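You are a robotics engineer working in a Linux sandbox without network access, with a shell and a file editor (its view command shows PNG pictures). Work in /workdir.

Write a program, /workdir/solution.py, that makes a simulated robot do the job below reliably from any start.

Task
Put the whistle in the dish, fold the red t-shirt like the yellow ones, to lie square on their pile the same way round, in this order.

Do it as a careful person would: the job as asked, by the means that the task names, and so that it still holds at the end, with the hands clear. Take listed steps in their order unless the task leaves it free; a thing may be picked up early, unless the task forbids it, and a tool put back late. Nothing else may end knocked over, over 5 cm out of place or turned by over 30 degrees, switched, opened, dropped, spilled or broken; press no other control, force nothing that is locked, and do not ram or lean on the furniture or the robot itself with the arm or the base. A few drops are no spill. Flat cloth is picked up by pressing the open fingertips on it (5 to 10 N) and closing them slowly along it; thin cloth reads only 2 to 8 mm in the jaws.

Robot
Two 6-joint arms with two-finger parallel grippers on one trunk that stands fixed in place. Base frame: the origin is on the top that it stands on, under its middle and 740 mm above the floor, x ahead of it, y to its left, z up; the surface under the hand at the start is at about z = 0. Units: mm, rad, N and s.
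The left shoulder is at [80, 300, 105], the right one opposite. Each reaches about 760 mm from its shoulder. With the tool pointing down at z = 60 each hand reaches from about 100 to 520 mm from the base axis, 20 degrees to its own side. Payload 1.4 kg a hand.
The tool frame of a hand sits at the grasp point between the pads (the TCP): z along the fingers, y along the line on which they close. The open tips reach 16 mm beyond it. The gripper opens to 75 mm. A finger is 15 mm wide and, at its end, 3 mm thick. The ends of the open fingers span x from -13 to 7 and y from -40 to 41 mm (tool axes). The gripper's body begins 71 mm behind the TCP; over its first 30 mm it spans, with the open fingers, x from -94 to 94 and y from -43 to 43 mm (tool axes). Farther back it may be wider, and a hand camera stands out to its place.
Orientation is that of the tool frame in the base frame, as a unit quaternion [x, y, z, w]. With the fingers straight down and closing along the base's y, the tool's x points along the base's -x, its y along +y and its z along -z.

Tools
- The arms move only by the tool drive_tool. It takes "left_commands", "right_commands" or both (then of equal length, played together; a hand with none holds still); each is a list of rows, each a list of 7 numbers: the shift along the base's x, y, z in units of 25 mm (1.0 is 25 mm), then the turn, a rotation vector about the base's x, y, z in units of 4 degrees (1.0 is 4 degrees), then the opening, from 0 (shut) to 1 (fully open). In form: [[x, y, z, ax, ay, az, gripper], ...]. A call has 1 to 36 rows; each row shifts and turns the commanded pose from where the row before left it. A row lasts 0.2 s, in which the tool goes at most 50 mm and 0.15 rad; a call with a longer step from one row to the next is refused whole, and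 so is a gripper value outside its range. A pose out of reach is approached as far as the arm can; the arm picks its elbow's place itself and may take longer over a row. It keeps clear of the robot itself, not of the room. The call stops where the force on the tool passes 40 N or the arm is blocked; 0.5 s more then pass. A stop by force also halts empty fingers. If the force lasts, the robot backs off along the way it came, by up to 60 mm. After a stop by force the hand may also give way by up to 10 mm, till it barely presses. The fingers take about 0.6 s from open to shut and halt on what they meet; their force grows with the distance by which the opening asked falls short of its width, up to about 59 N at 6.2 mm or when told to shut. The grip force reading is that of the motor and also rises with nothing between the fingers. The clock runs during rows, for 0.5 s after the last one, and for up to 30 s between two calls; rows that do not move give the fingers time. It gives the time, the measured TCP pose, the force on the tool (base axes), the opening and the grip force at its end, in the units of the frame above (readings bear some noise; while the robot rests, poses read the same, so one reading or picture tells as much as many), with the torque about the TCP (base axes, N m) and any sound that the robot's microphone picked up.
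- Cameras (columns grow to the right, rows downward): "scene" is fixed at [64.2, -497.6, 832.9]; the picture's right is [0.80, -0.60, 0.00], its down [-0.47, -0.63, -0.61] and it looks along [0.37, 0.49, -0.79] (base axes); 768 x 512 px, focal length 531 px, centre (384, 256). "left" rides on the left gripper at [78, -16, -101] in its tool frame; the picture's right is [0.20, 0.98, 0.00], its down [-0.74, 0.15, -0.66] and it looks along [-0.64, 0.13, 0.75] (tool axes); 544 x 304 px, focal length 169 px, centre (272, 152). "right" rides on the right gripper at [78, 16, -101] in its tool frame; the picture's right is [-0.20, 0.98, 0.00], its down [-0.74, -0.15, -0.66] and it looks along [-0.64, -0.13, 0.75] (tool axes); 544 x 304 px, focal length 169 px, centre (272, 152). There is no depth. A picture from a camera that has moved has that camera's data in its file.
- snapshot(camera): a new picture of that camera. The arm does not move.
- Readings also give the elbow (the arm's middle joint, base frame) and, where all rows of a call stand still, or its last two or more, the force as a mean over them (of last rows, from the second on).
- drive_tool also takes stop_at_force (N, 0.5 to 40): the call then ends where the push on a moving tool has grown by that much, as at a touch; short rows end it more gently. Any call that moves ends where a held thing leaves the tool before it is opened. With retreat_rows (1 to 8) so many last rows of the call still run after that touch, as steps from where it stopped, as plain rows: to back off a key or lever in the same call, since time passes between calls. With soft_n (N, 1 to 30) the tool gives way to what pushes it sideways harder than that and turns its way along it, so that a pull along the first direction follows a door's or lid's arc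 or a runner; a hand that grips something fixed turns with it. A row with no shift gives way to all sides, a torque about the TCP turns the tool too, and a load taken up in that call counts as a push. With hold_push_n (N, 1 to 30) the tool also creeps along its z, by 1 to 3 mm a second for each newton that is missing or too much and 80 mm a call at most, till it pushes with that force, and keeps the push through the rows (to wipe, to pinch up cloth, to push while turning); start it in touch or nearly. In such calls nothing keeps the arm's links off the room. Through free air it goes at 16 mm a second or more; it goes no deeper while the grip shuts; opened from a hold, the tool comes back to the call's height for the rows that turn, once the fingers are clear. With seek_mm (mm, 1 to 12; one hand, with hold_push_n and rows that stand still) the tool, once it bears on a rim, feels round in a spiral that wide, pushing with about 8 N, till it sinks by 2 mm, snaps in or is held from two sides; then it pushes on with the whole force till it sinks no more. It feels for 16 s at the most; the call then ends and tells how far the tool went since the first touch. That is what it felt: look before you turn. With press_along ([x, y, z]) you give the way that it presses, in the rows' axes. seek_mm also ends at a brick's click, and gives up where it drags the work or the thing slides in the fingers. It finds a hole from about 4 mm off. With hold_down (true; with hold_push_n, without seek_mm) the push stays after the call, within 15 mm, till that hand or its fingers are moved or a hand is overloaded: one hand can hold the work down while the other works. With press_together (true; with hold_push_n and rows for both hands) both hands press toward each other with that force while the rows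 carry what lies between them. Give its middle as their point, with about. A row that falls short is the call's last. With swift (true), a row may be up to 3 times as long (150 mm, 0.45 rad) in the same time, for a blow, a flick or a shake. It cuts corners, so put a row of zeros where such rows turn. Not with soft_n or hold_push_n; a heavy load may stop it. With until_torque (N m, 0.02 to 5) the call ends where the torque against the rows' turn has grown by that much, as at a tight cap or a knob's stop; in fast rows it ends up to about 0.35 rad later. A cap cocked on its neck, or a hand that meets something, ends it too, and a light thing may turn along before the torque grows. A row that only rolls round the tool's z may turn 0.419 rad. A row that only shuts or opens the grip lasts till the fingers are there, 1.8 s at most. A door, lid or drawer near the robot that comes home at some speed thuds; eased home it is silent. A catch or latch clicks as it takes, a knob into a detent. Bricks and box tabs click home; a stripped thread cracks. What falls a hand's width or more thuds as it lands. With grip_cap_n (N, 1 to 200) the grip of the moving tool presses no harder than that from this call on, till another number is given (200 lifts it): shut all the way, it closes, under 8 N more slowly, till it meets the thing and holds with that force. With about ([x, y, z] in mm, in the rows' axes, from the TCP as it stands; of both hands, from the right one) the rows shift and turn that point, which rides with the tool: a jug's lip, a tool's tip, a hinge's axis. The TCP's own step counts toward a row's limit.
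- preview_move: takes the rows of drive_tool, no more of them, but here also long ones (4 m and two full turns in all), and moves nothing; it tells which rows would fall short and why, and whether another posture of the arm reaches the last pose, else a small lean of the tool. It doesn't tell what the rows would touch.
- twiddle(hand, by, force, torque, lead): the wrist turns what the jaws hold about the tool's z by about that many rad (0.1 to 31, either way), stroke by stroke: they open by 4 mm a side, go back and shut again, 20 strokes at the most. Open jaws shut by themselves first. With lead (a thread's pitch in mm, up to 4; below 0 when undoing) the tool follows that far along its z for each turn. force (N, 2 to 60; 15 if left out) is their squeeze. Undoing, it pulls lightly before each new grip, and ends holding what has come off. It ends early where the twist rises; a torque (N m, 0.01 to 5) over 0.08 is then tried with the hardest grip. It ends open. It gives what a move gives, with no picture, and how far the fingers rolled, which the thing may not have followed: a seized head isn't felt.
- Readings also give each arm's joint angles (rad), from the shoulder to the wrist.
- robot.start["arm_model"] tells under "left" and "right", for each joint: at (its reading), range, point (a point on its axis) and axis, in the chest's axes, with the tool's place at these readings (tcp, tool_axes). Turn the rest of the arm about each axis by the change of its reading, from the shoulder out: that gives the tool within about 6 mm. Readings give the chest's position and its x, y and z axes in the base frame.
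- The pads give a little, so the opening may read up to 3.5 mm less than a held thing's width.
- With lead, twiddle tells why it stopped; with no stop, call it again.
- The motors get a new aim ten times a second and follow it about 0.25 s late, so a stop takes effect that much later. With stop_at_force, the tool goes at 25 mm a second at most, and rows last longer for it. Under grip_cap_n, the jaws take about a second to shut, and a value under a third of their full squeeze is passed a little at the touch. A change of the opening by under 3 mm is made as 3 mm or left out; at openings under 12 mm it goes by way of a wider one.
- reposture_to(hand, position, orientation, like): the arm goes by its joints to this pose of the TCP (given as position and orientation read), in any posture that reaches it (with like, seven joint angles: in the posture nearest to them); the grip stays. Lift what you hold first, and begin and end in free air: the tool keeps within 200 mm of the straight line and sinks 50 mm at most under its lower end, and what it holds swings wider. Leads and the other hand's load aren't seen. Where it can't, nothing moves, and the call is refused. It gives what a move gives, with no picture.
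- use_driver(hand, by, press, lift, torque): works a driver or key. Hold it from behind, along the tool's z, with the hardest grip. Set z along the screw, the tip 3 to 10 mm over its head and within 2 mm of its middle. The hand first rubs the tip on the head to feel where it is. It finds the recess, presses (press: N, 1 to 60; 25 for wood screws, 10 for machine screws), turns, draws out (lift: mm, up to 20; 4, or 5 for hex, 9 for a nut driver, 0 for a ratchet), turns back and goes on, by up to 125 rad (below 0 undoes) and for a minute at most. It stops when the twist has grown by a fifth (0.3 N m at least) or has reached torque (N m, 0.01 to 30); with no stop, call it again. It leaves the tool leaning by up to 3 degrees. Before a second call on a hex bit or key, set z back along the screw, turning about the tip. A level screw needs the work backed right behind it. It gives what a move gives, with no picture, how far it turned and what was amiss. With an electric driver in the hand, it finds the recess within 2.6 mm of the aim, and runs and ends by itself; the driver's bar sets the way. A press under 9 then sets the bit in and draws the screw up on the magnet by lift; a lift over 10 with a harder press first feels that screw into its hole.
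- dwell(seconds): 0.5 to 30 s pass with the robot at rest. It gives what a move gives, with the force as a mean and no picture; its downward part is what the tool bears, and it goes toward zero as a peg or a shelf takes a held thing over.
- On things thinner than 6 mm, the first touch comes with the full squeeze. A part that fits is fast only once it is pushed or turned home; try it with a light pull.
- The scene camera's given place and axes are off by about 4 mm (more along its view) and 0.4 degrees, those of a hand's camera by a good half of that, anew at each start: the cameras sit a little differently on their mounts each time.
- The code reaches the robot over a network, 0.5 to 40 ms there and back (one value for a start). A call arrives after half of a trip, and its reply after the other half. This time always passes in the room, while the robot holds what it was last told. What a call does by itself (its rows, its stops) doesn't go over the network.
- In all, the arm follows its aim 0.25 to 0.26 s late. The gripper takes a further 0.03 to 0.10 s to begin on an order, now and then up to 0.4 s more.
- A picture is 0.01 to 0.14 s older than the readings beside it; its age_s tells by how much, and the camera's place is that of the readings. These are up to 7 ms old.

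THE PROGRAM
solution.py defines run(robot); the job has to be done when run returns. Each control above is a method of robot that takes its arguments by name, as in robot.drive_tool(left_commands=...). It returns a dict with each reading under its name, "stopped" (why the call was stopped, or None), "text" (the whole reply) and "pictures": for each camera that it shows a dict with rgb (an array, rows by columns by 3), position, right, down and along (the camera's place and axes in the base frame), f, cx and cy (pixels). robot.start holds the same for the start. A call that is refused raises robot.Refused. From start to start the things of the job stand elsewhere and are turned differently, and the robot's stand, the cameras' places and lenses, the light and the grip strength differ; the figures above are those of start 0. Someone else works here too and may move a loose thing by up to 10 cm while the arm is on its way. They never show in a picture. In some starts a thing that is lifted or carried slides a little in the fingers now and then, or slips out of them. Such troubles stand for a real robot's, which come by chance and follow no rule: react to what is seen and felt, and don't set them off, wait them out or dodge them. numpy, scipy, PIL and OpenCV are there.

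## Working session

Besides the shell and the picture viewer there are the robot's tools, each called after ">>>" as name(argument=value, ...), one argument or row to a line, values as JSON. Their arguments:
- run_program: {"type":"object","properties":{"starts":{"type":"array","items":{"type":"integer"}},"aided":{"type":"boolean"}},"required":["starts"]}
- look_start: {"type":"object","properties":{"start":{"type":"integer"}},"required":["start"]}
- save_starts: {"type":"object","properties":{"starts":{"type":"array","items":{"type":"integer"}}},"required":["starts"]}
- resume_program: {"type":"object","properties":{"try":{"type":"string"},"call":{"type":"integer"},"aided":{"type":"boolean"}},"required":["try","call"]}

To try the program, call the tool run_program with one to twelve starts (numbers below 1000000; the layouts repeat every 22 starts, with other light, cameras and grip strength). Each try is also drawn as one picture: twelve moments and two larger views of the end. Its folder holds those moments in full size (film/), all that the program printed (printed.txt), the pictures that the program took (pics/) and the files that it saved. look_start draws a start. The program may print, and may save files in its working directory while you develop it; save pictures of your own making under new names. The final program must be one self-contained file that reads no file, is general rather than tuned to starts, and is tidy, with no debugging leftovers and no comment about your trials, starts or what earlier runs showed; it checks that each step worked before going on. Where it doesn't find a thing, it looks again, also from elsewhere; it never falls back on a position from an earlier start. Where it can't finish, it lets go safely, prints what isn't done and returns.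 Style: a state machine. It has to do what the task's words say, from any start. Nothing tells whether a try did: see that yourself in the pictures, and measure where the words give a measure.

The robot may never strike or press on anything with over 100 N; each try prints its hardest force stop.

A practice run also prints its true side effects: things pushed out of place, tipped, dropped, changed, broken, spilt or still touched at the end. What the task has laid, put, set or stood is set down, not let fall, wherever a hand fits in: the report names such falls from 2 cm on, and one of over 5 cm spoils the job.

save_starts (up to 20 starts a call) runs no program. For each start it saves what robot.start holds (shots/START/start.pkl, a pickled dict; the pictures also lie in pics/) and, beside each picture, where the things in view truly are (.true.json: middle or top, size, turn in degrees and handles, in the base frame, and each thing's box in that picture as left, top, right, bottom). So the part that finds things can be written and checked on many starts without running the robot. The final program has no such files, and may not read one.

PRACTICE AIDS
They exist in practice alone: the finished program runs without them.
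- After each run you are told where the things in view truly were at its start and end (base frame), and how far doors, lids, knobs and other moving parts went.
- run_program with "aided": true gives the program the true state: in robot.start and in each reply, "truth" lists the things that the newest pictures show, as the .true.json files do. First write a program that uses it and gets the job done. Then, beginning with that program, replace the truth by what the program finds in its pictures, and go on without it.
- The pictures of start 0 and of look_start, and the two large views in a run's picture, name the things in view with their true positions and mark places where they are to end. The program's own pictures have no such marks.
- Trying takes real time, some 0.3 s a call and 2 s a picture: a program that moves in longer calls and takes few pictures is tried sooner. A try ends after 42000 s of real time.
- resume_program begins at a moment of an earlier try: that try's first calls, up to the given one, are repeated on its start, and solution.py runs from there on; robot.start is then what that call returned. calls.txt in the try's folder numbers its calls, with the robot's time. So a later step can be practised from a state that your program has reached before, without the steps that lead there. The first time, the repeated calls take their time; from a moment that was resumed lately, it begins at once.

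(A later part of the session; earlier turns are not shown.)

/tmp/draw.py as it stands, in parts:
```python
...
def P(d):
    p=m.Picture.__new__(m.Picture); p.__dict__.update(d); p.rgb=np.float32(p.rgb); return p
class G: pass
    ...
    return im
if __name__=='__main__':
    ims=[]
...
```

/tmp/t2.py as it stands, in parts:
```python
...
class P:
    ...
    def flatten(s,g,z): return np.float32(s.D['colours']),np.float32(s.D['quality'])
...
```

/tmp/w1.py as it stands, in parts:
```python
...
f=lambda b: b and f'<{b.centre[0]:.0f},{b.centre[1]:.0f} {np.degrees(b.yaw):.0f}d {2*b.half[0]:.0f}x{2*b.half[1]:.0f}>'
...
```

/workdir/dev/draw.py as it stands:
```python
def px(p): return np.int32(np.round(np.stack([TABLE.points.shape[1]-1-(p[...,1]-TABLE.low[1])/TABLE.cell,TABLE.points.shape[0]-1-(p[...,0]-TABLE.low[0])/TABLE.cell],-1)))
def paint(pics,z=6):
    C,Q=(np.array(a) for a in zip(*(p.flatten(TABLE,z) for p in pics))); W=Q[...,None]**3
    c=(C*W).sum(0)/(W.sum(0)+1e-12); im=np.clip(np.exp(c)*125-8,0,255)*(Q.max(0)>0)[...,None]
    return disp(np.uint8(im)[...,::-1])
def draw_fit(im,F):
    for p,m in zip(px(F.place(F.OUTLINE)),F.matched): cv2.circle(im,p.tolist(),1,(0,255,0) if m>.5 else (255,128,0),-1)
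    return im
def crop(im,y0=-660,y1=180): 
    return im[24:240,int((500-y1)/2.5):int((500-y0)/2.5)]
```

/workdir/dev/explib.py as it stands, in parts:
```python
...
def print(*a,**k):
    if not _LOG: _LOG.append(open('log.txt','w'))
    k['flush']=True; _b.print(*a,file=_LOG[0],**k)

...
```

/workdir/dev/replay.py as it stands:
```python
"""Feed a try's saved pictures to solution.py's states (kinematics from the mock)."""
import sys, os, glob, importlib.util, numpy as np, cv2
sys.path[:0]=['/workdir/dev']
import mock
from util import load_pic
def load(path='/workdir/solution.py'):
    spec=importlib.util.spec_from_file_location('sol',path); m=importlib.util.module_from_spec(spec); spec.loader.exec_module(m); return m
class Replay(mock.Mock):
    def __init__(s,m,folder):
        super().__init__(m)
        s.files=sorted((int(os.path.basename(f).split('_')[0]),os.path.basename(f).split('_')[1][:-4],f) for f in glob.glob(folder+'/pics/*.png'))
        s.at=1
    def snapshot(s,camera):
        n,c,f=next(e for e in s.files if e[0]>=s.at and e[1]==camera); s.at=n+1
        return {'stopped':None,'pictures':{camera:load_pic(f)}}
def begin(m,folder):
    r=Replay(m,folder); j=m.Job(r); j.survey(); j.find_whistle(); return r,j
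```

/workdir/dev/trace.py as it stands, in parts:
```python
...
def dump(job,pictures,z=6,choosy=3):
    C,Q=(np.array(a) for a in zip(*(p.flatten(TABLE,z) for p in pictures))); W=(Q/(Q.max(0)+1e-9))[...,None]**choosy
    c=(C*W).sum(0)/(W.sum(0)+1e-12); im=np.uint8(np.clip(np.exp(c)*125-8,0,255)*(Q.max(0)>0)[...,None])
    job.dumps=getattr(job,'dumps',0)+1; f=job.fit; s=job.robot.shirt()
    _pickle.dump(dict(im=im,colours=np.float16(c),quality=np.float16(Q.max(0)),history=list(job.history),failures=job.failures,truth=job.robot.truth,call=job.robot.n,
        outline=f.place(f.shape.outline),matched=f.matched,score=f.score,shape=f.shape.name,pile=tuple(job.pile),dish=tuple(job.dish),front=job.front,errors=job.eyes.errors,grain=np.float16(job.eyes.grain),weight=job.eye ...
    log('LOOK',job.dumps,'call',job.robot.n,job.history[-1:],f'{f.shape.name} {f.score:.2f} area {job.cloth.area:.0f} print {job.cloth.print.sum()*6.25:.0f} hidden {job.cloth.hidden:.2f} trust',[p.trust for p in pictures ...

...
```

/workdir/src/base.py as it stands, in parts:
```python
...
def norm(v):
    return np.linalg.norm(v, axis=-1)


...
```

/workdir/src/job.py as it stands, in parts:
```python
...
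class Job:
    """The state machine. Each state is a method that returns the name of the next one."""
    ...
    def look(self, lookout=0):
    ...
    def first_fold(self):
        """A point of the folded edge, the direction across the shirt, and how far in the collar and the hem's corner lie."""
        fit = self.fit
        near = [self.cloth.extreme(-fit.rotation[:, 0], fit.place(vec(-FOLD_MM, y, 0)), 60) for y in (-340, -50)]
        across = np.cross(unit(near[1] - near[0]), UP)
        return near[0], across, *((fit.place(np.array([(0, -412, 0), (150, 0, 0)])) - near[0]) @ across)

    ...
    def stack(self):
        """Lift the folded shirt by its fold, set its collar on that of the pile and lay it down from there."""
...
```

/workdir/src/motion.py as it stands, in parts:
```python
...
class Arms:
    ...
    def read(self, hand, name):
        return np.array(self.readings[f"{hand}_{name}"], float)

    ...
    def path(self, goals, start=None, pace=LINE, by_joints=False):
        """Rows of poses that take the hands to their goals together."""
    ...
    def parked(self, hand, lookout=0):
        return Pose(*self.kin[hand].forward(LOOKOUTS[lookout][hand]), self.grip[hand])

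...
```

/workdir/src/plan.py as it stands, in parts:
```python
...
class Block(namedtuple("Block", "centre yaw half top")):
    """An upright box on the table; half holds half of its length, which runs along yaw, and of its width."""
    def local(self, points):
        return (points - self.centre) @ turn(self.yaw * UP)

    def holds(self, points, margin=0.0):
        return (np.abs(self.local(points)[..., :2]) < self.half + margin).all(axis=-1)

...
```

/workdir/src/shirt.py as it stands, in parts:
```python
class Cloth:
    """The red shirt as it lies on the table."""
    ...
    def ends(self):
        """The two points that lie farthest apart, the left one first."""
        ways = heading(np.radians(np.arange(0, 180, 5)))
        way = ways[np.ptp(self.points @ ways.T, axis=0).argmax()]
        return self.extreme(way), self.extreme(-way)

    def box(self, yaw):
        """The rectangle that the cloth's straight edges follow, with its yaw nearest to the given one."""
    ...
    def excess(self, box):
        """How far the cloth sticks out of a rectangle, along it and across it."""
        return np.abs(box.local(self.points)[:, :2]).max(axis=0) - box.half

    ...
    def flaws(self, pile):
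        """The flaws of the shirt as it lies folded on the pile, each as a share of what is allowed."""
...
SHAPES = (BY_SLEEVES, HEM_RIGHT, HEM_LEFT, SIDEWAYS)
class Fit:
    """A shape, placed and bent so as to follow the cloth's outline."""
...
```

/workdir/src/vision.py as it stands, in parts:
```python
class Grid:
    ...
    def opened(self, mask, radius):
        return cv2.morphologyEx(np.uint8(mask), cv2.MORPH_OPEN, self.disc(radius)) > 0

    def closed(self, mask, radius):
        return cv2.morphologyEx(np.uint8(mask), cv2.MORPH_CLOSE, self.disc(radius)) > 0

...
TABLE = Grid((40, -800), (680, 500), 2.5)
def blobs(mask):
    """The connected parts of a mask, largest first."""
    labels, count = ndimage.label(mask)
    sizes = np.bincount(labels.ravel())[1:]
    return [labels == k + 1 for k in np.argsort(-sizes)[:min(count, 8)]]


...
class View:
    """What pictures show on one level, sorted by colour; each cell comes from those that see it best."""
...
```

View /tmp/a.png

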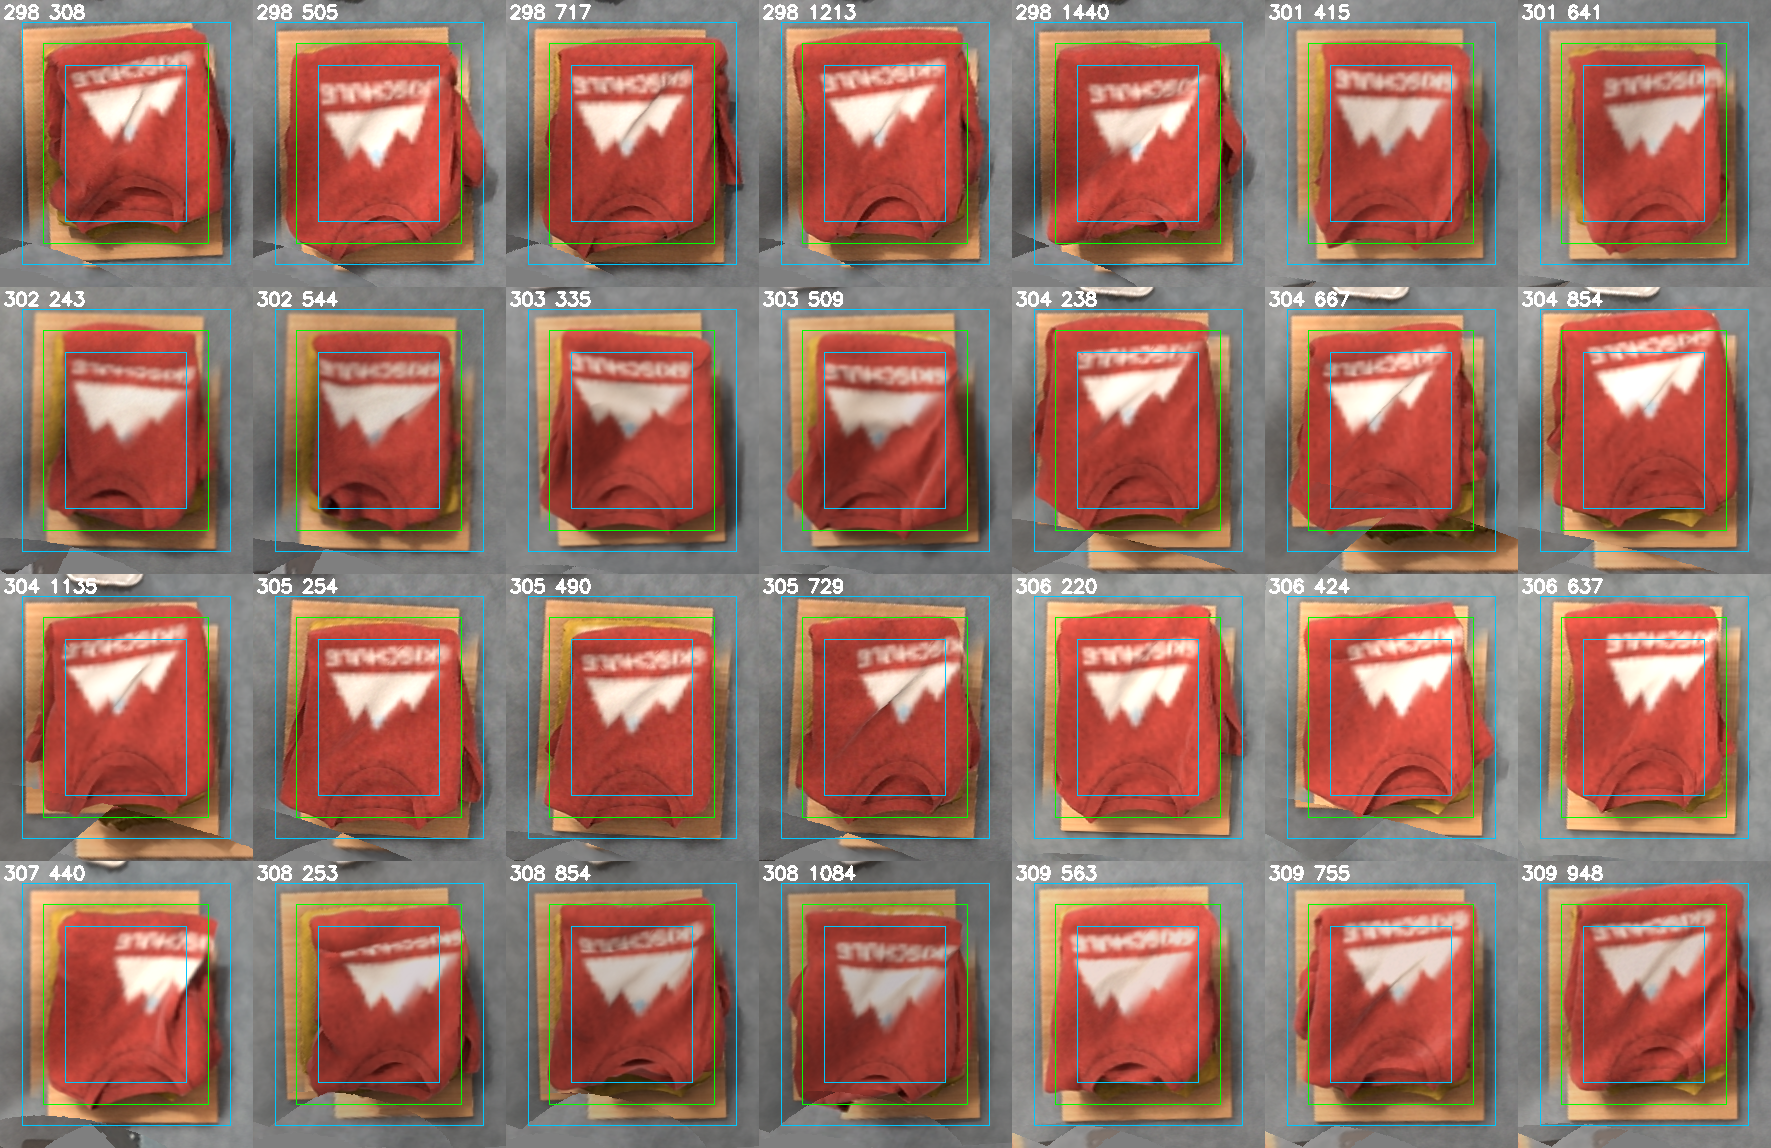

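```bash
cd /workdir; cat > /tmp/stages.py <<'EOF'
import sys; sys.path.insert(0,'/workdir/dev')
from replay import *
import json, pickle
np.set_printoptions(precision=1,suppress=True)
m=load()
E=pickle.load(open('/tmp/ends.pkl','rb')); E={s:[e[0] for e in v] for s,v in E.items()}
for s in map(int,sys.argv[1:]):
    r,j=begin(m,f'/workdir/runs/063_start{s}')
    F=r.files
    z=[np.array(json.load(open(f[:-4]+'.json'))['position']) for n,c,f in F]
    cams=[(p:=j.arms.parked('left',k)).position+p.axes@m.LEFT_CAMERA for k in range(4)]
    looks=[]
    for k in range(len(F)-2):
        if [f[1] for f in F[k:k+3]]==['scene','left','right'] and F[k+2][0]==F[k][0]+2:
            lo=int(np.argmin([m.norm(z[k+1]-c) for c in cams]))
            if lo==0: looks.append([(k,0)])
            elif looks and k==looks[-1][-1][0]+3: looks[-1].append((k,lo))
    out=[]
    for n in E[s]:
        L=[l for l in looks if F[l[0][0]][0]<n][-4:]
        st=[]
        for l in L:
            r.at=F[l[0][0]][0]; pics=sum((j.look(lo) for k,lo in l),[])
            for p in pics: p.rgb=np.uint8(p.rgb)
            st.append((F[l[0][0]][0],[p.__dict__ for p in pics]))
        out.append((n,st))
    pickle.dump(out,open(f'/tmp/st{s}.pkl','wb')); print(s,[[a for a,b in st] for n,st in out],flush=True)
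EOF
export PYTHONDONTWRITEBYTECODE=1 OMP_NUM_THREADS=1 OPENBLAS_NUM_THREADS=1; python3 /tmp/stages.py 298 300 301 302 303 304 & python3 /tmp/stages.py 305 306 307 308 309; wait
cat > /tmp/draw3.py <<'EOF'
exec(open('/tmp/draw.py').read().split("if __name__")[0])
np.set_printoptions(linewidth=200,suppress=True)
def top(pics,c,z,hx,hy,res=1.9):
    g=G(); xs=np.arange(hx,-hx,-res); ys=np.arange(hy,-hy,-res)
    g.points=c+np.stack(np.meshgrid(xs,ys,[0.],indexing='ij'),-1)[:,:,0]
    C,Q=(np.array(a) for a in zip(*(p.flatten(g,z) for p in pics))); W=(Q/(Q.max(0)+1e-9))[...,None]**6
    c=(C*W).sum(0)/(W.sum(0)+1e-12); return np.ascontiguousarray(np.uint8(np.clip(np.exp(c)*135-8,0,255))[...,::-1])
def widths(c,b,at):
    l=b.local(c.points); return [np.ptp(l[np.abs(l[:,0]-a)<6,1]) if (np.abs(l[:,0]-a)<6).any() else 0 for a in at]
R=[];ims=[]
for s,v in E.items():
    for (n,pics,before,pile),(n2,st) in zip(v,pickle.load(open(f'/tmp/st{s}.pkl','rb'))):
        pile=m.Block(*pile); pics=[P(p) for p in pics]
        c=m.Cloth(m.View(pics,60,40)); b=c.box(pile.yaw); fl=max(c.flaws(pile).values())
        S=[[P(p) for p in ps] for a,ps in st]; C=[m.Cloth(m.View(p,6)) for p in S]
        j=m.Job.__new__(m.Job); j.cloth=C[1]; j.fit=m.Fit(C[1],m.SIDEWAYS); col,hem=j.first_fold()[2:]
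        b2=C[2].box(np.pi/2); b3=C[3].box(np.pi/2)
        row=np.r_[s,n,100*j.fit.score,col,hem,2*b2.half,widths(C[2],b2,(-160,-80,0,80,180)),C[2].excess(b2)[1],2*b3.half,np.ptp(b3.local(C[3].points)[:,1]),C[3].excess(b3)[1],2*b.half[1],np.ptp(b.local(c.points)[:,1]),c.excess(b)[1],100*fl]
        R.append(row); print(row.round().astype(int))
        im=np.hstack([top(S[1],C[1].centre+(30,0,0),6,190,235)[:200],top(S[2],C[2].centre,6,190,235)[:200],top(S[3],C[3].centre,6,190,130)[:200],top(pics,pile.centre,60,190,130)[:200]])
        cv2.putText(im,f'{s} {n} {fl:.2f}',(253,18),0,.6,(255,255,255),2); ims.append(im)
R=np.array(R); np.save('/tmp/R.npy',R)
print('s n score collar hem | L W w-160 w-80 w0 w80 w180 exc | L W ptp exc | W ptp exc flaw')
print(np.median(R,0).round().astype(int)); print(R.std(0).round().astype(int))
for k in (-3,-2,-1): print(np.array([np.corrcoef(R[:,i],R[:,k])[0,1] for i in range(R.shape[1])]).round(2))
ims+=[0*ims[0]]*4
for k in range(3): cv2.imwrite(f'/tmp/s{k}.png',np.hstack([np.vstack(ims[14*k:14*k+7]),np.vstack(ims[14*k+7:14*k+14])]))
EOF
python3 /tmp/draw3.py
```

```text
305 [[163, 177, 199, 226], [398, 411, 431, 460], [645, 658, 674, 699], [847, 860, 880, 909]]
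298 [[218, 232, 254, 279], [416, 429, 449, 474], [627, 640, 660, 688], [1127, 1140, 1160, 1183], [1351, 1364, 1385, 1409], [2146, 2159, 2175, 2199]]
300 [[175, 189, 210, 240]]
306 [[128, 143, 165, 192], [343, 357, 374, 394], [554, 567, 583, 608], [805, 818, 835, 855]]
301 [[328, 342, 363, 388], [557, 570, 587, 615], [773, 786, 806, 830]]
307 [[350, 363, 384, 409], [1030, 1043, 1063, 1091]]
302 [[158, 173, 191, 215], [456, 469, 486, 513]]
308 [[162, 177, 195, 225], [765, 778, 794, 823], [999, 1013, 1030, 1053], [1230, 1243, 1259, 1283]]
303 [[235, 249, 274, 303], [424, 437, 453, 482], [643, 656, 672, 701]]
309 [[476, 489, 505, 532], [671, 684, 700, 728], [864, 877, 898, 923], [1133, 1150, 1170, 1199]]
304 [[138, 153, 175, 206], [575, 588, 608, 637], [770, 783, 803, 828], [1043, 1056, 1076, 1105], [1239, 1252, 1272, 1297]]
[298 308  81  86 236 431 170 169 175 171 171 157   4 226 191 200   8 195 211   8  95]
[298 505  84  78 243 429 167 167 168 167 167 163   5 226 195 199   2 207 230  20 174]
[298 717  86  93 238 431 170 162 171 174 168 165   5 236 193 200   6 201 227  20 162]
[ 298 1213   86   94  252  430  179  175  176  180  180  175    3  231  195  201    4  202  216    8  116]
[ 298 1440   80   83  240  427  172  179  177  169  172  164    8  228  190  195    4  197  223   22  150]
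[ 298 2225   78   80  224  429  167  167  172  164  162  151    4  234  186  192    4  187  196    5   69]
[300 268  88  91 241 430 161 154 168 161 161 156  15 220 173 186  11 176 194  12  78]
[301 415  85 100 232 425 167 163 173 163 163 171   8 221 181 184   2 175 198  15 101]
[301 641  65  98 231 411 168 148 164 178 173 154   8 207 188 195   4 164 172   6 101]
[301 857  85  97 233 421 178 178 183 178 165 165   4 218 182 189   3 196 209   7  86]
[302 243  82 100 228 421 162 153 166 158 163 162  13 213 166 172   3 159 190  22 145]
[302 544  86 103 240 423 165 151 176 159 167 160  22 208 168 183  12 150 173  13 157]
[303 335  86  90 224 424 169 173 169 171 164 159   4 216 180 183   2 194 212   9  99]
[303 509  83  86 240 416 159 165 160 158 153 150   8 221 179 188   6 178 209  22 149]
[303 731  82  81 241 423 168 169 169 169 163 159   4 220 190 193   2 190 201   7  58]
[304 238  83  70 236 432 172 174 171 170 169 164   3 216 195 200   3 204 213   5 114]
[304 667  82  77 231 431 166 166 168 168 163 163   4 216 188 194   6 197 224  15 150]
[304 854  85  73 235 430 164 170 165 165 160 153   9 213 188 192   2 205 218  10 123]
[ 304 1135   87   85  237  432  164  159  165  166  166  164    4  213  183  188    2  194  220   21  143]
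[ 304 1323   83   81  244  431  163  158  165  163  161  161    6  218  189  207   11  182  194    8   77]
[305 254  85  78 232 422 163 168 165 163 148 145   4 204 176 180   3 211 232  11 185]
[305 490  85  79 239 424 154 160 153 153 153 153   5 205 176 179   3 172 193  16 104]
[305 729  77  75 246 421 164 156 163 163 168 163   6 207 187 192   4 180 210  16 105]
[305 939  86  87 249 423 164 160 168 165 160 158   6 207 177 183   3 196 209   9  86]
[306 220  85  90 239 418 175 161 168 176 181 173   4 213 189 194   3 199 215  14 114]
[306 424  80  74 238 420 173 175 173 168 168 163   5 206 186 195   7 195 220  15 132]
[306 637  78  87 228 428 165 161 171 163 163 153   4 201 176 183   6 173 194  15 101]
[306 885  76  81 221 409 159 165 168 158 153 145  10 204 180 183   2 168 181   8  82]
[307 440  63  73 223 409 171 165 163 173 178 148   5 197 190 194   2 186 200   9 111]
[ 307 1125   85   84  236  419  165  159  164  169  165  169   10  209  185  189    3  186  205   10   87]
[308 253  76  79 250 421 170 170 167 171 167 162   4 222 188 195   4 181 199  10 145]
[308 854  80  81 240 422 171 164 171 171 171 159   2 231 186 194   6 188 208  13 104]
[ 308 1084   72   81  239  422  168  156  164  167  174  166    6  226  187  190    2  194  211   11   97]
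[ 308 1314   74   85  217  425  167  161  166  166  163  146    2  227  182  189    5  177  186    5   56]
[309 563  82  91 235 419 167 165 175 171 161 162  11 234 182 187   3 180 196  11  92]
[309 755  79  93 233 430 174 170 175 178 173 155   4 224 187 193   5 190 203  11  83]
[309 948  87  92 245 429 166 164 170 165 160 157   6 228 178 190   7 195 217  15 144]
[ 309 1224   83   92  218  425  174  179  178  174  168  161    8  228  184  188    3  195  206    9   77]
s n score collar hem | L W w-160 w-80 w0 w80 w180 exc | L W ptp exc | W ptp exc flaw
[304 692  83  85 236 424 167 165 168 167 165 160   5 218 186 191   4 190 208  11 104]
[  4 422   6   8   8   6   5   8   6   6   7   7   4  10   7   7   3  14  14   5  32]
[-0.13 -0.04  0.4  -0.37  0.29  0.41  0.31  0.5   0.11  0.25  0.09  0.33 -0.48  0.23  0.45  0.31 -0.25  0.9   1.    0.37  0.51]
[-0.17 -0.21  0.3   0.1   0.25  0.13 -0.25 -0.13 -0.15 -0.35 -0.07  0.23  0.18  0.02 -0.19 -0.19  0.05 -0.03  0.37  1.    0.68]
[-0.22 -0.36  0.23 -0.05  0.3   0.1  -0.08  0.01 -0.09 -0.15 -0.07  0.13  0.11 -0.07 -0.02 -0.01  0.05  0.21  0.51  0.68  1.  ]
```

View /tmp/s0.png

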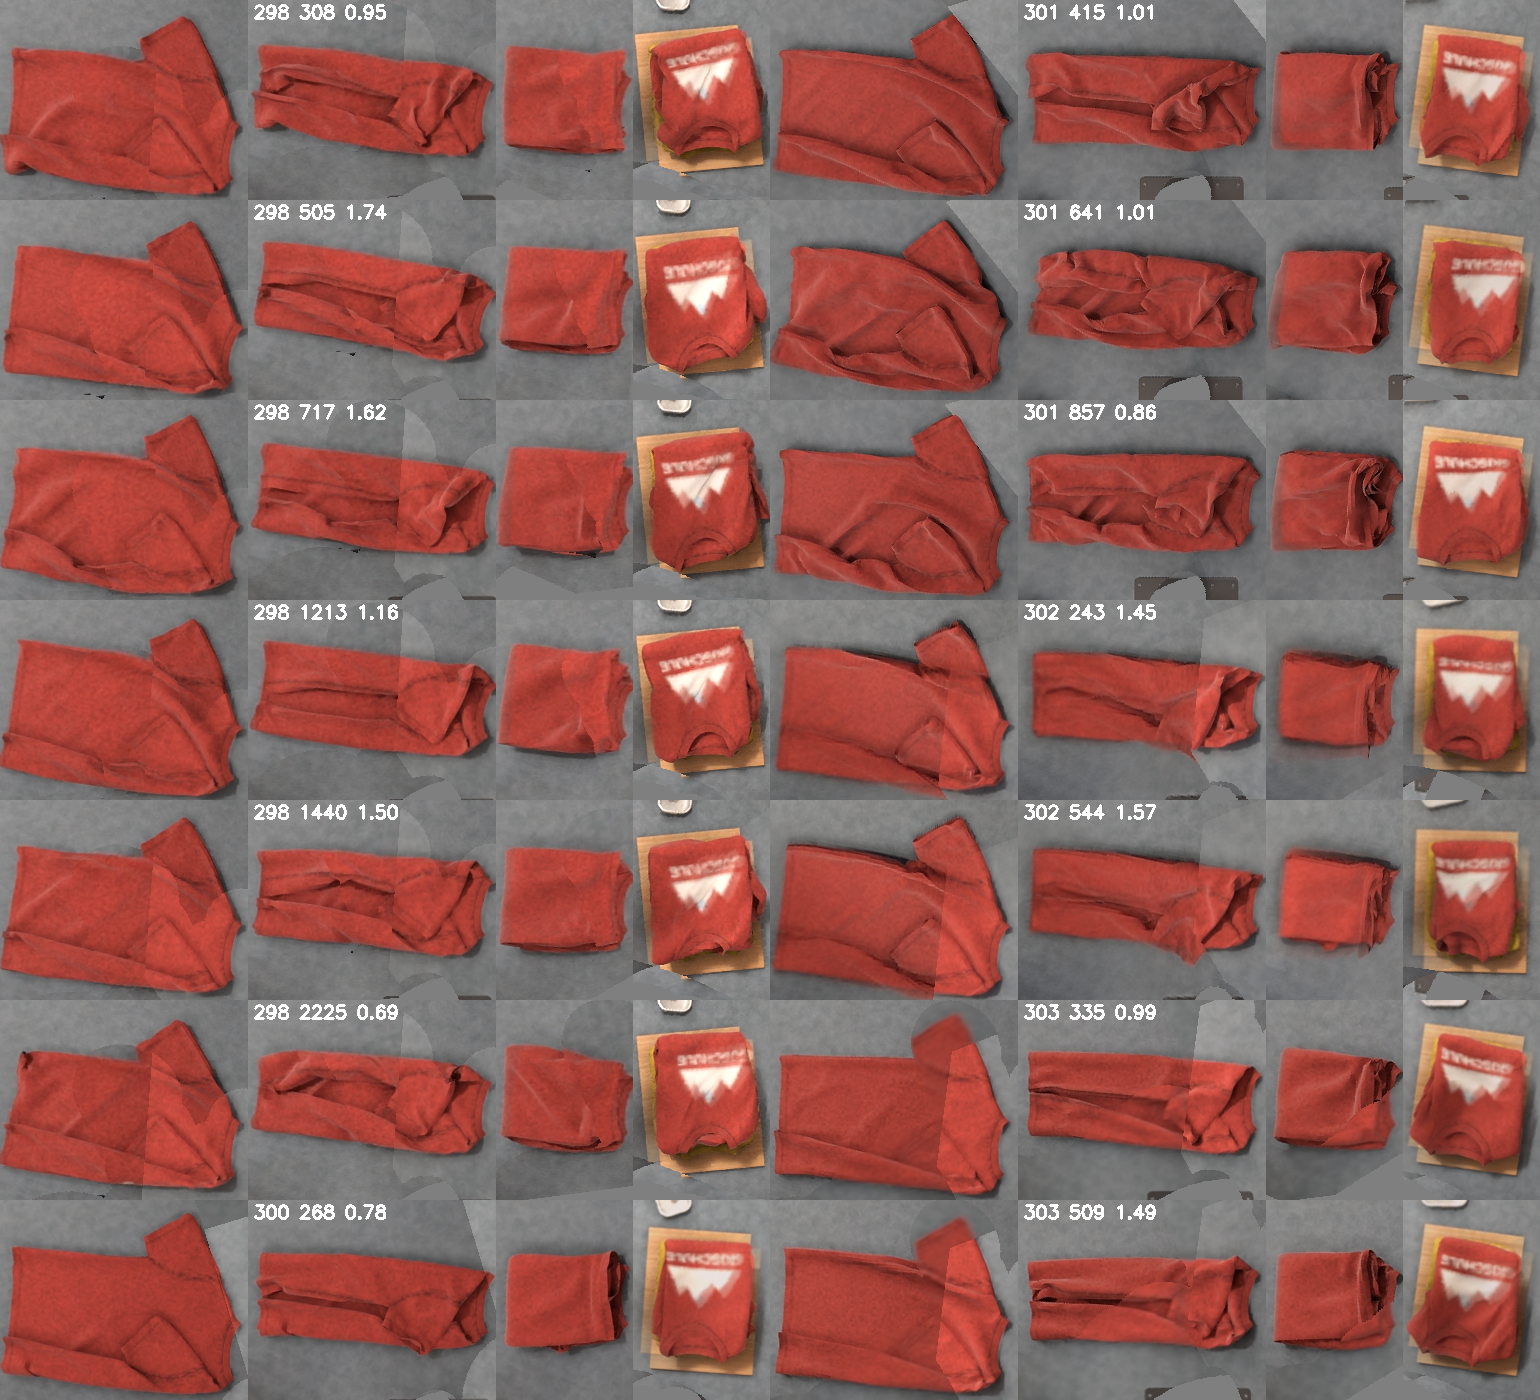

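```bash
cd /workdir; cat > /tmp/chain.py <<'EOF'
import sys; sys.path.insert(0,'/workdir/dev')
from replay import *
import json, pickle
m=load()
class G: pass
def top(pics,res=5.0):
    g=G(); xs=np.arange(600,60,-res); ys=np.arange(130,-680,-res)
    g.points=np.stack(np.meshgrid(xs,ys,[0.],indexing='ij'),-1)[:,:,0]
    C,Q=(np.array(a) for a in zip(*(p.flatten(g,6) for p in pics))); W=(Q/(Q.max(0)+1e-9))[...,None]**6
    c=(C*W).sum(0)/(W.sum(0)+1e-12); return np.ascontiguousarray(np.uint8(np.clip(np.exp(c)*135-8,0,255))[...,::-1])
for s in map(int,sys.argv[1:]):
    r,j=begin(m,f'/workdir/runs/063_start{s}')
    F=r.files
    z=[np.array(json.load(open(f[:-4]+'.json'))['position']) for n,c,f in F]
    cams=[(p:=j.arms.parked('left',k)).position+p.axes@m.LEFT_CAMERA for k in range(4)]
    looks=[]
    for k in range(len(F)-2):
        if [f[1] for f in F[k:k+3]]==['scene','left','right'] and F[k+2][0]==F[k][0]+2:
            lo=int(np.argmin([m.norm(z[k+1]-c) for c in cams]))
            if lo==0: looks.append([(k,0)])
            elif looks and k==looks[-1][-1][0]+3: looks[-1].append((k,lo))
    out=[]
    for l in looks[1:]:
        n=r.at=F[l[0][0]][0]; pics=sum((j.look(lo) for k,lo in l),[])
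        V=m.View(pics,6); c=m.Cloth(V); fit=max((m.Fit(c,sh) for sh in m.SHAPES),key=lambda f:f.score)
        st=j.pile.holds(c.centre,40)
        bl=[[(int(b.sum()*6.25),m.TABLE.points[b].min(0)[:2].tolist(),m.TABLE.points[b].max(0)[:2].tolist()) for b in m.blobs(m.TABLE.closed(m.TABLE.opened(v.red,3),5))[:2]] for v in ([V,m.View(pics,65)] if st else [V])]
        out.append((n,top(pics),m.SHAPES.index(fit.shape),fit.score,st,bl))
    pickle.dump(out,open(f'/tmp/ch{s}.pkl','wb')); print(s,len(out),[o[5] for o in out if o[4]][:1],flush=True)
EOF
export PYTHONDONTWRITEBYTECODE=1 OMP_NUM_THREADS=1 OPENBLAS_NUM_THREADS=1; python3 /tmp/chain.py 298 302 307 306 & python3 /tmp/chain.py 308 309 304 301; wait
python3 - <<'EOF'
import pickle,cv2,numpy as np
for name,sel in (('c0',((298,1440,2160),(307,440,1040))),('c1',((308,253,770),(309,0,480),(304,238,580),(298,717,1130)))):
    ims=[]
    for s,a,b in sel:
        for n,im,sh,sc,st,bl in pickle.load(open(f'/tmp/ch{s}.pkl','rb')):
            if a<n<b and not st:
                cv2.putText(im,f'{s} {n} {"BRLS"[sh]} {sc:.2f}',(2,12),0,.45,(255,255,255),1); ims.append(im)
    ims+=[0*ims[0]]*(-len(ims)%10)
    cv2.imwrite(f'/tmp/{name}.png',np.vstack([np.hstack(ims[k:k+10]) for k in range(0,len(ims),10)]))
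EOF
```

```text
308 69 [[[(41512, [165.0, 122.5], [405.0, 405.0]), (468, [360.0, 137.5], [385.0, 162.5])], [(34706, [162.5, 95.0], [387.5, 337.5]), (37, [250.0, 105.0], [255.0, 112.5])]]]
298 123 [[[(44756, [172.5, 100.0], [440.0, 410.0]), (487, [665.0, -532.5], [677.5, -492.5])], [(34062, [187.5, 102.5], [422.5, 337.5]), (287, [417.5, -727.5], [422.5, -675.0])]]]
309 70 [[[(40856, [127.5, 117.5], [400.0, 457.5]), (7862, [327.5, 200.0], [377.5, 425.0])], [(29887, [175.0, 125.0], [397.5, 350.0]), (5231, [55.0, 380.0], [145.0, 497.5])]]]
302 39 [[[(28581, [162.5, 135.0], [365.0, 380.0]), (3625, [90.0, 302.5], [175.0, 387.5])], [(29125, [180.0, 142.5], [415.0, 335.0]), (26018, [40.0, 437.5], [467.5, 497.5])]]]
304 71 [[[(49943, [222.5, 182.5], [482.5, 477.5]), (1137, [607.5, -260.0], [677.5, -242.5])], [(38081, [197.5, 182.5], [442.5, 410.0]), (306, [422.5, -755.0], [432.5, -707.5])]]]
307 65 [[[(26393, [112.5, 162.5], [360.0, 382.5]), (943, [432.5, -785.0], [440.0, -657.5])], [(32400, [172.5, 167.5], [397.5, 370.0]), (750, [410.0, -750.0], [415.0, -637.5])]]]
301 49 [[[(35137, [145.0, 55.0], [377.5, 357.5]), (3518, [40.0, 470.0], [170.0, 497.5])], [(30762, [165.0, 67.5], [412.5, 267.5]), (16243, [40.0, 375.0], [222.5, 497.5])]]]
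306 46 [[[(38106, [172.5, 132.5], [432.5, 330.0]), (187, [457.5, -780.0], [467.5, -757.5])], [(36262, [212.5, 147.5], [455.0, 362.5]), (156, [435.0, -745.0], [442.5, -725.0])]]]
```

View /tmp/c0.png

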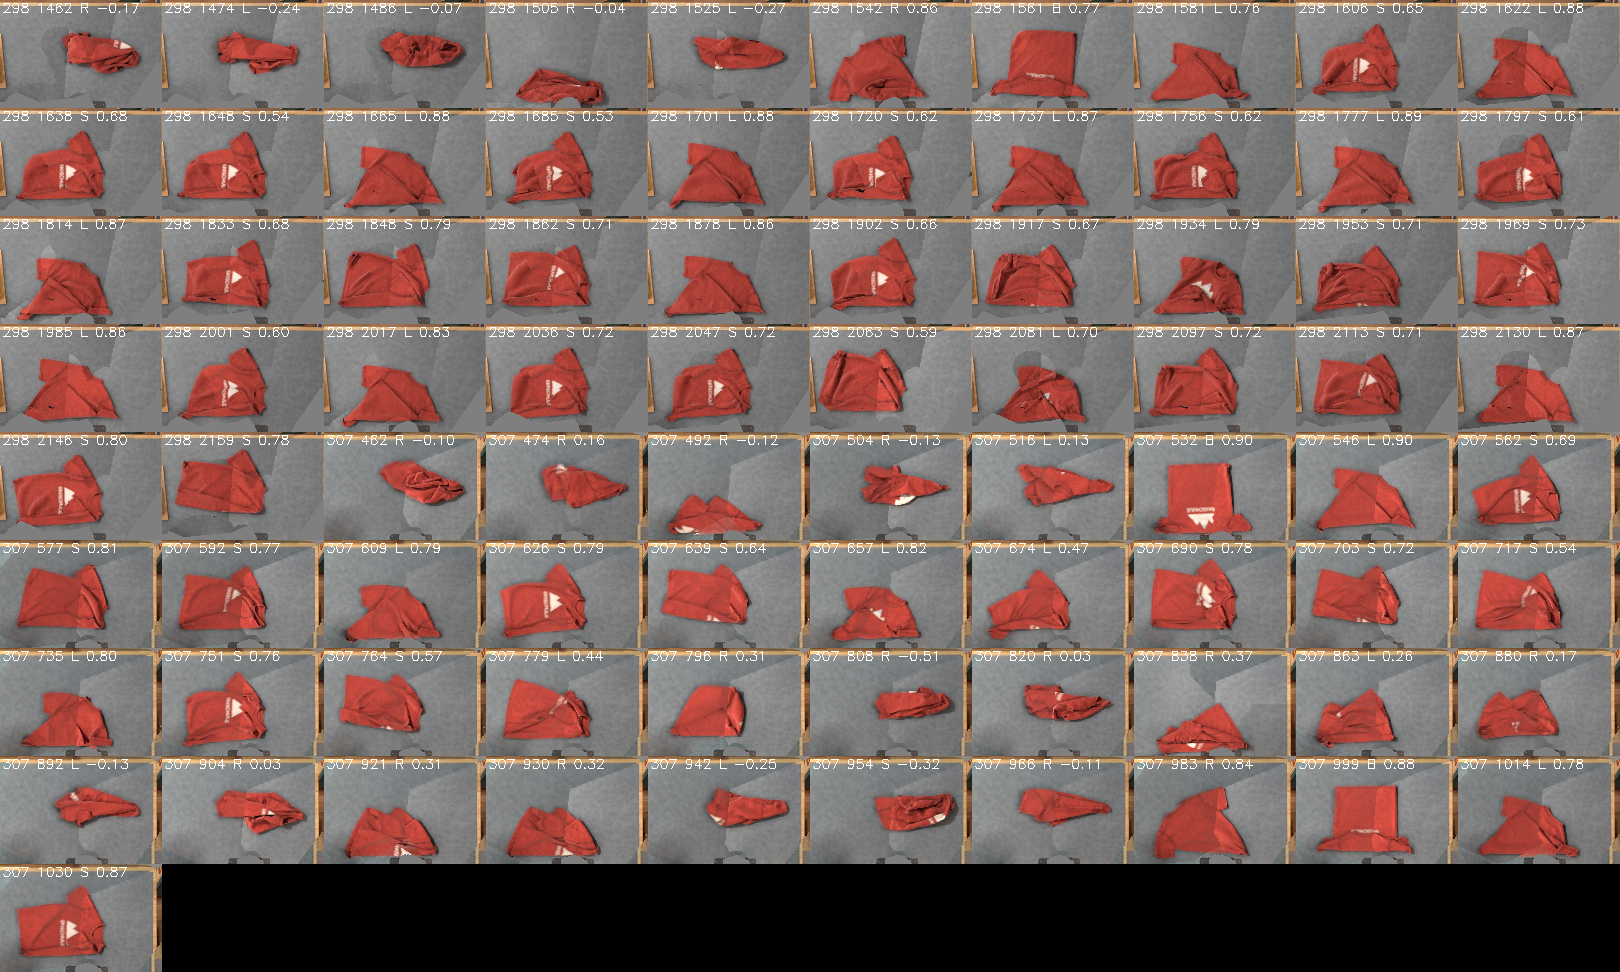

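View /tmp/c1.png

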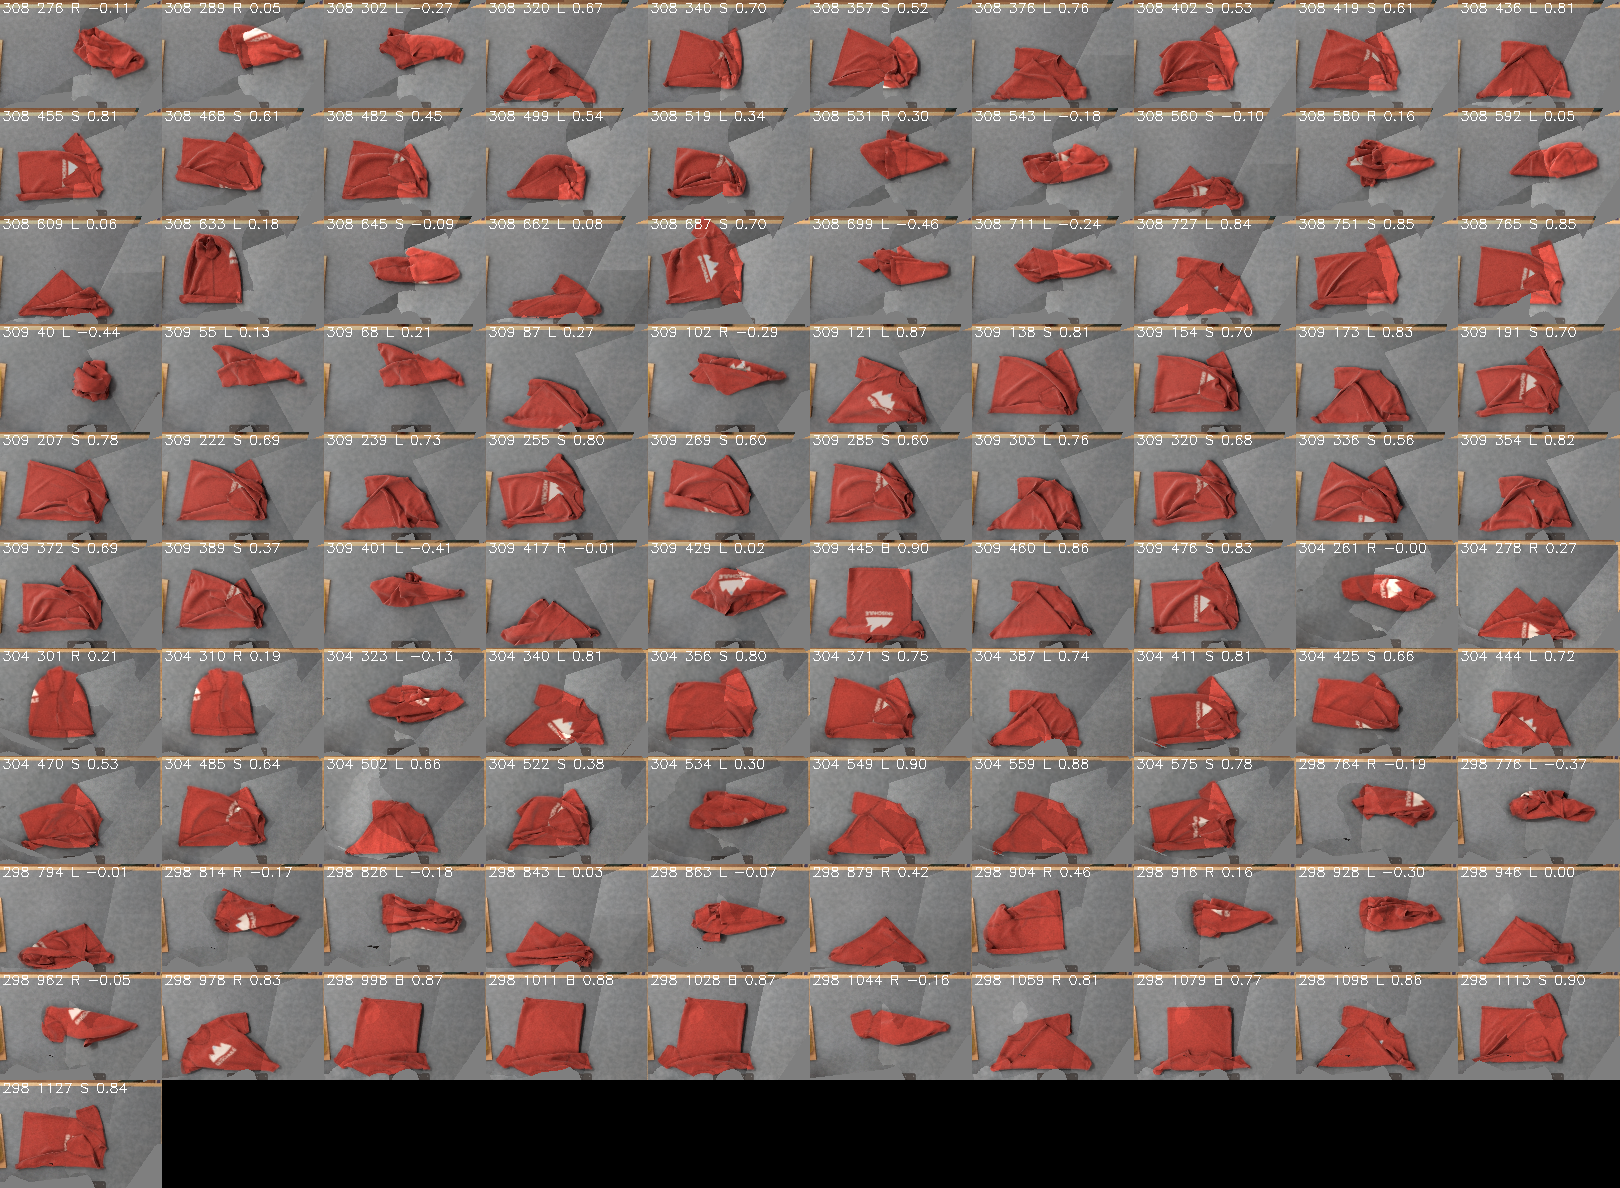

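```bash
cd /workdir; export PYTHONDONTWRITEBYTECODE=1 OMP_NUM_THREADS=1 OPENBLAS_NUM_THREADS=1; python3 /tmp/chain.py 300 303 & python3 /tmp/chain.py 305; wait
python3 - <<'EOF'
import pickle
for s in [298,300,301,302,303,304,305,306,307,308,309]:
    print(s,end=': ')
    for n,im,sh,sc,st,bl in pickle.load(open(f'/tmp/ch{s}.pkl','rb')):
        print('\n    ' if st else (f'{"BRLS"[sh]}{100*sc:.0f}' if sc>.42 else '.'),end=' ')
    print()
EOF
```

```text
300 11 []
305 47 [[[(44037, [152.5, 112.5], [412.5, 357.5]), (793, [437.5, -797.5], [447.5, -692.5])], [(35418, [175.0, 127.5], [405.0, 352.5]), (668, [417.5, -757.5], [422.5, -667.5])]]]
303 36 [[[(29462, [172.5, 135.0], [380.0, 365.0]), (7087, [330.0, 140.0], [440.0, 320.0])], [(32975, [172.5, 97.5], [417.5, 312.5]), (637, [350.0, 172.5], [380.0, 272.5])]]]
298: . . . . L82 S83 S80 L86 S62 L85 S79 S81 . . 
     
     . . B75 L79 S87 S84 S84 . . 
     . . . . . B82 L89 S86 S86 . . 
     
     
     . . . . . . . R42 R46 . . . . R83 B87 B88 B87 . R81 B77 L86 S90 S84 S86 . . 
     . . R67 B78 B77 L67 S86 S87 S80 . . 
     . . . . . R86 B77 L76 S65 L88 S68 S54 L88 S53 L88 S62 L87 S62 L89 S61 L87 S68 S79 S71 L86 S66 S67 L79 S71 S73 L86 S60 L83 S72 S72 S59 L70 S72 S71 L87 S80 S78 . . 
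300: . . . . R91 B83 L71 S79 S88 . . 
301: . . . . R50 . . . R85 B77 B77 B77 B77 . R82 B85 L83 S82 S82 S85 S84 . . 
     . . . B49 L68 S84 S71 L85 S85 S65 . . 
     . . . . . . B90 L82 S86 S85 . . 
302: . . . R88 B84 L84 S86 S85 S82 . . 
     . . . . L48 . . L48 . . L64 S84 S85 S86 . . 
     
     
     
     
     
     
     
     
     
     
     
303: . . . . . . R55 B73 L84 S85 S83 S86 . . 
     
     . . L77 S88 S82 S83 . . 
     
     . . B81 B78 L63 S85 S84 S82 . . 
304: . . . L87 S86 S89 S83 . . 
     . . . . . L81 S80 S75 L74 S81 S66 L72 S53 S64 L66 . . L90 L88 S78 S82 . . 
     . . . . . L78 S84 S85 . . 
     . . . . B78 . . . B90 B89 L85 S80 S87 . . 
     
     . . B71 L79 S87 S79 S83 . . 
305: . . . . R89 B79 L74 S88 S85 . . 
     
     . . R70 B80 L79 S84 S84 S85 . . 
     . . . B65 L50 S83 S73 L81 S84 S77 . . 
     . . R90 B79 L63 S81 S88 S87 . . 
306: . . . . L45 S83 S85 . . 
     . . R51 B72 L62 S67 S81 S80 . . 
     
     . . L89 S87 S79 L82 S87 S78 . . 
     . . . . B83 L85 S66 S76 L82 S78 S76 . . 
307: . . . . . . . . L88 S81 S74 L75 S82 S63 L60 L60 S55 L82 S85 S63 . . 
     . . . . . B90 L90 S69 S81 S77 L79 S79 S64 L82 L47 S78 S72 S54 L80 S76 S57 L44 . . . . . . . . . . . . . R84 B88 L78 S87 S84 . . 
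308: . . . . L87 S80 S84 S76 . . 
     . . . L67 S70 S52 L76 S53 S61 L81 S81 S61 S45 L54 . . . . . . . . . . S70 . . L84 S85 S85 S80 . . 
     
     . . R83 B74 L85 S89 S85 S70 S72 . . 
     . . . . B79 L70 S85 S87 S74 . . 
309: . . . . . L87 S81 S70 L83 S70 S78 S69 L73 S80 S60 S60 L76 S68 S56 L82 S69 . . . . B90 L86 S83 S82 . . 
     
     . L61 S54 S66 L89 S80 S79 . . 
     . . R87 B85 L89 S85 S89 S87 . . 
     . . R45 . . . . R88 B89 L84 S84 S88 S84 S83 . . 
```

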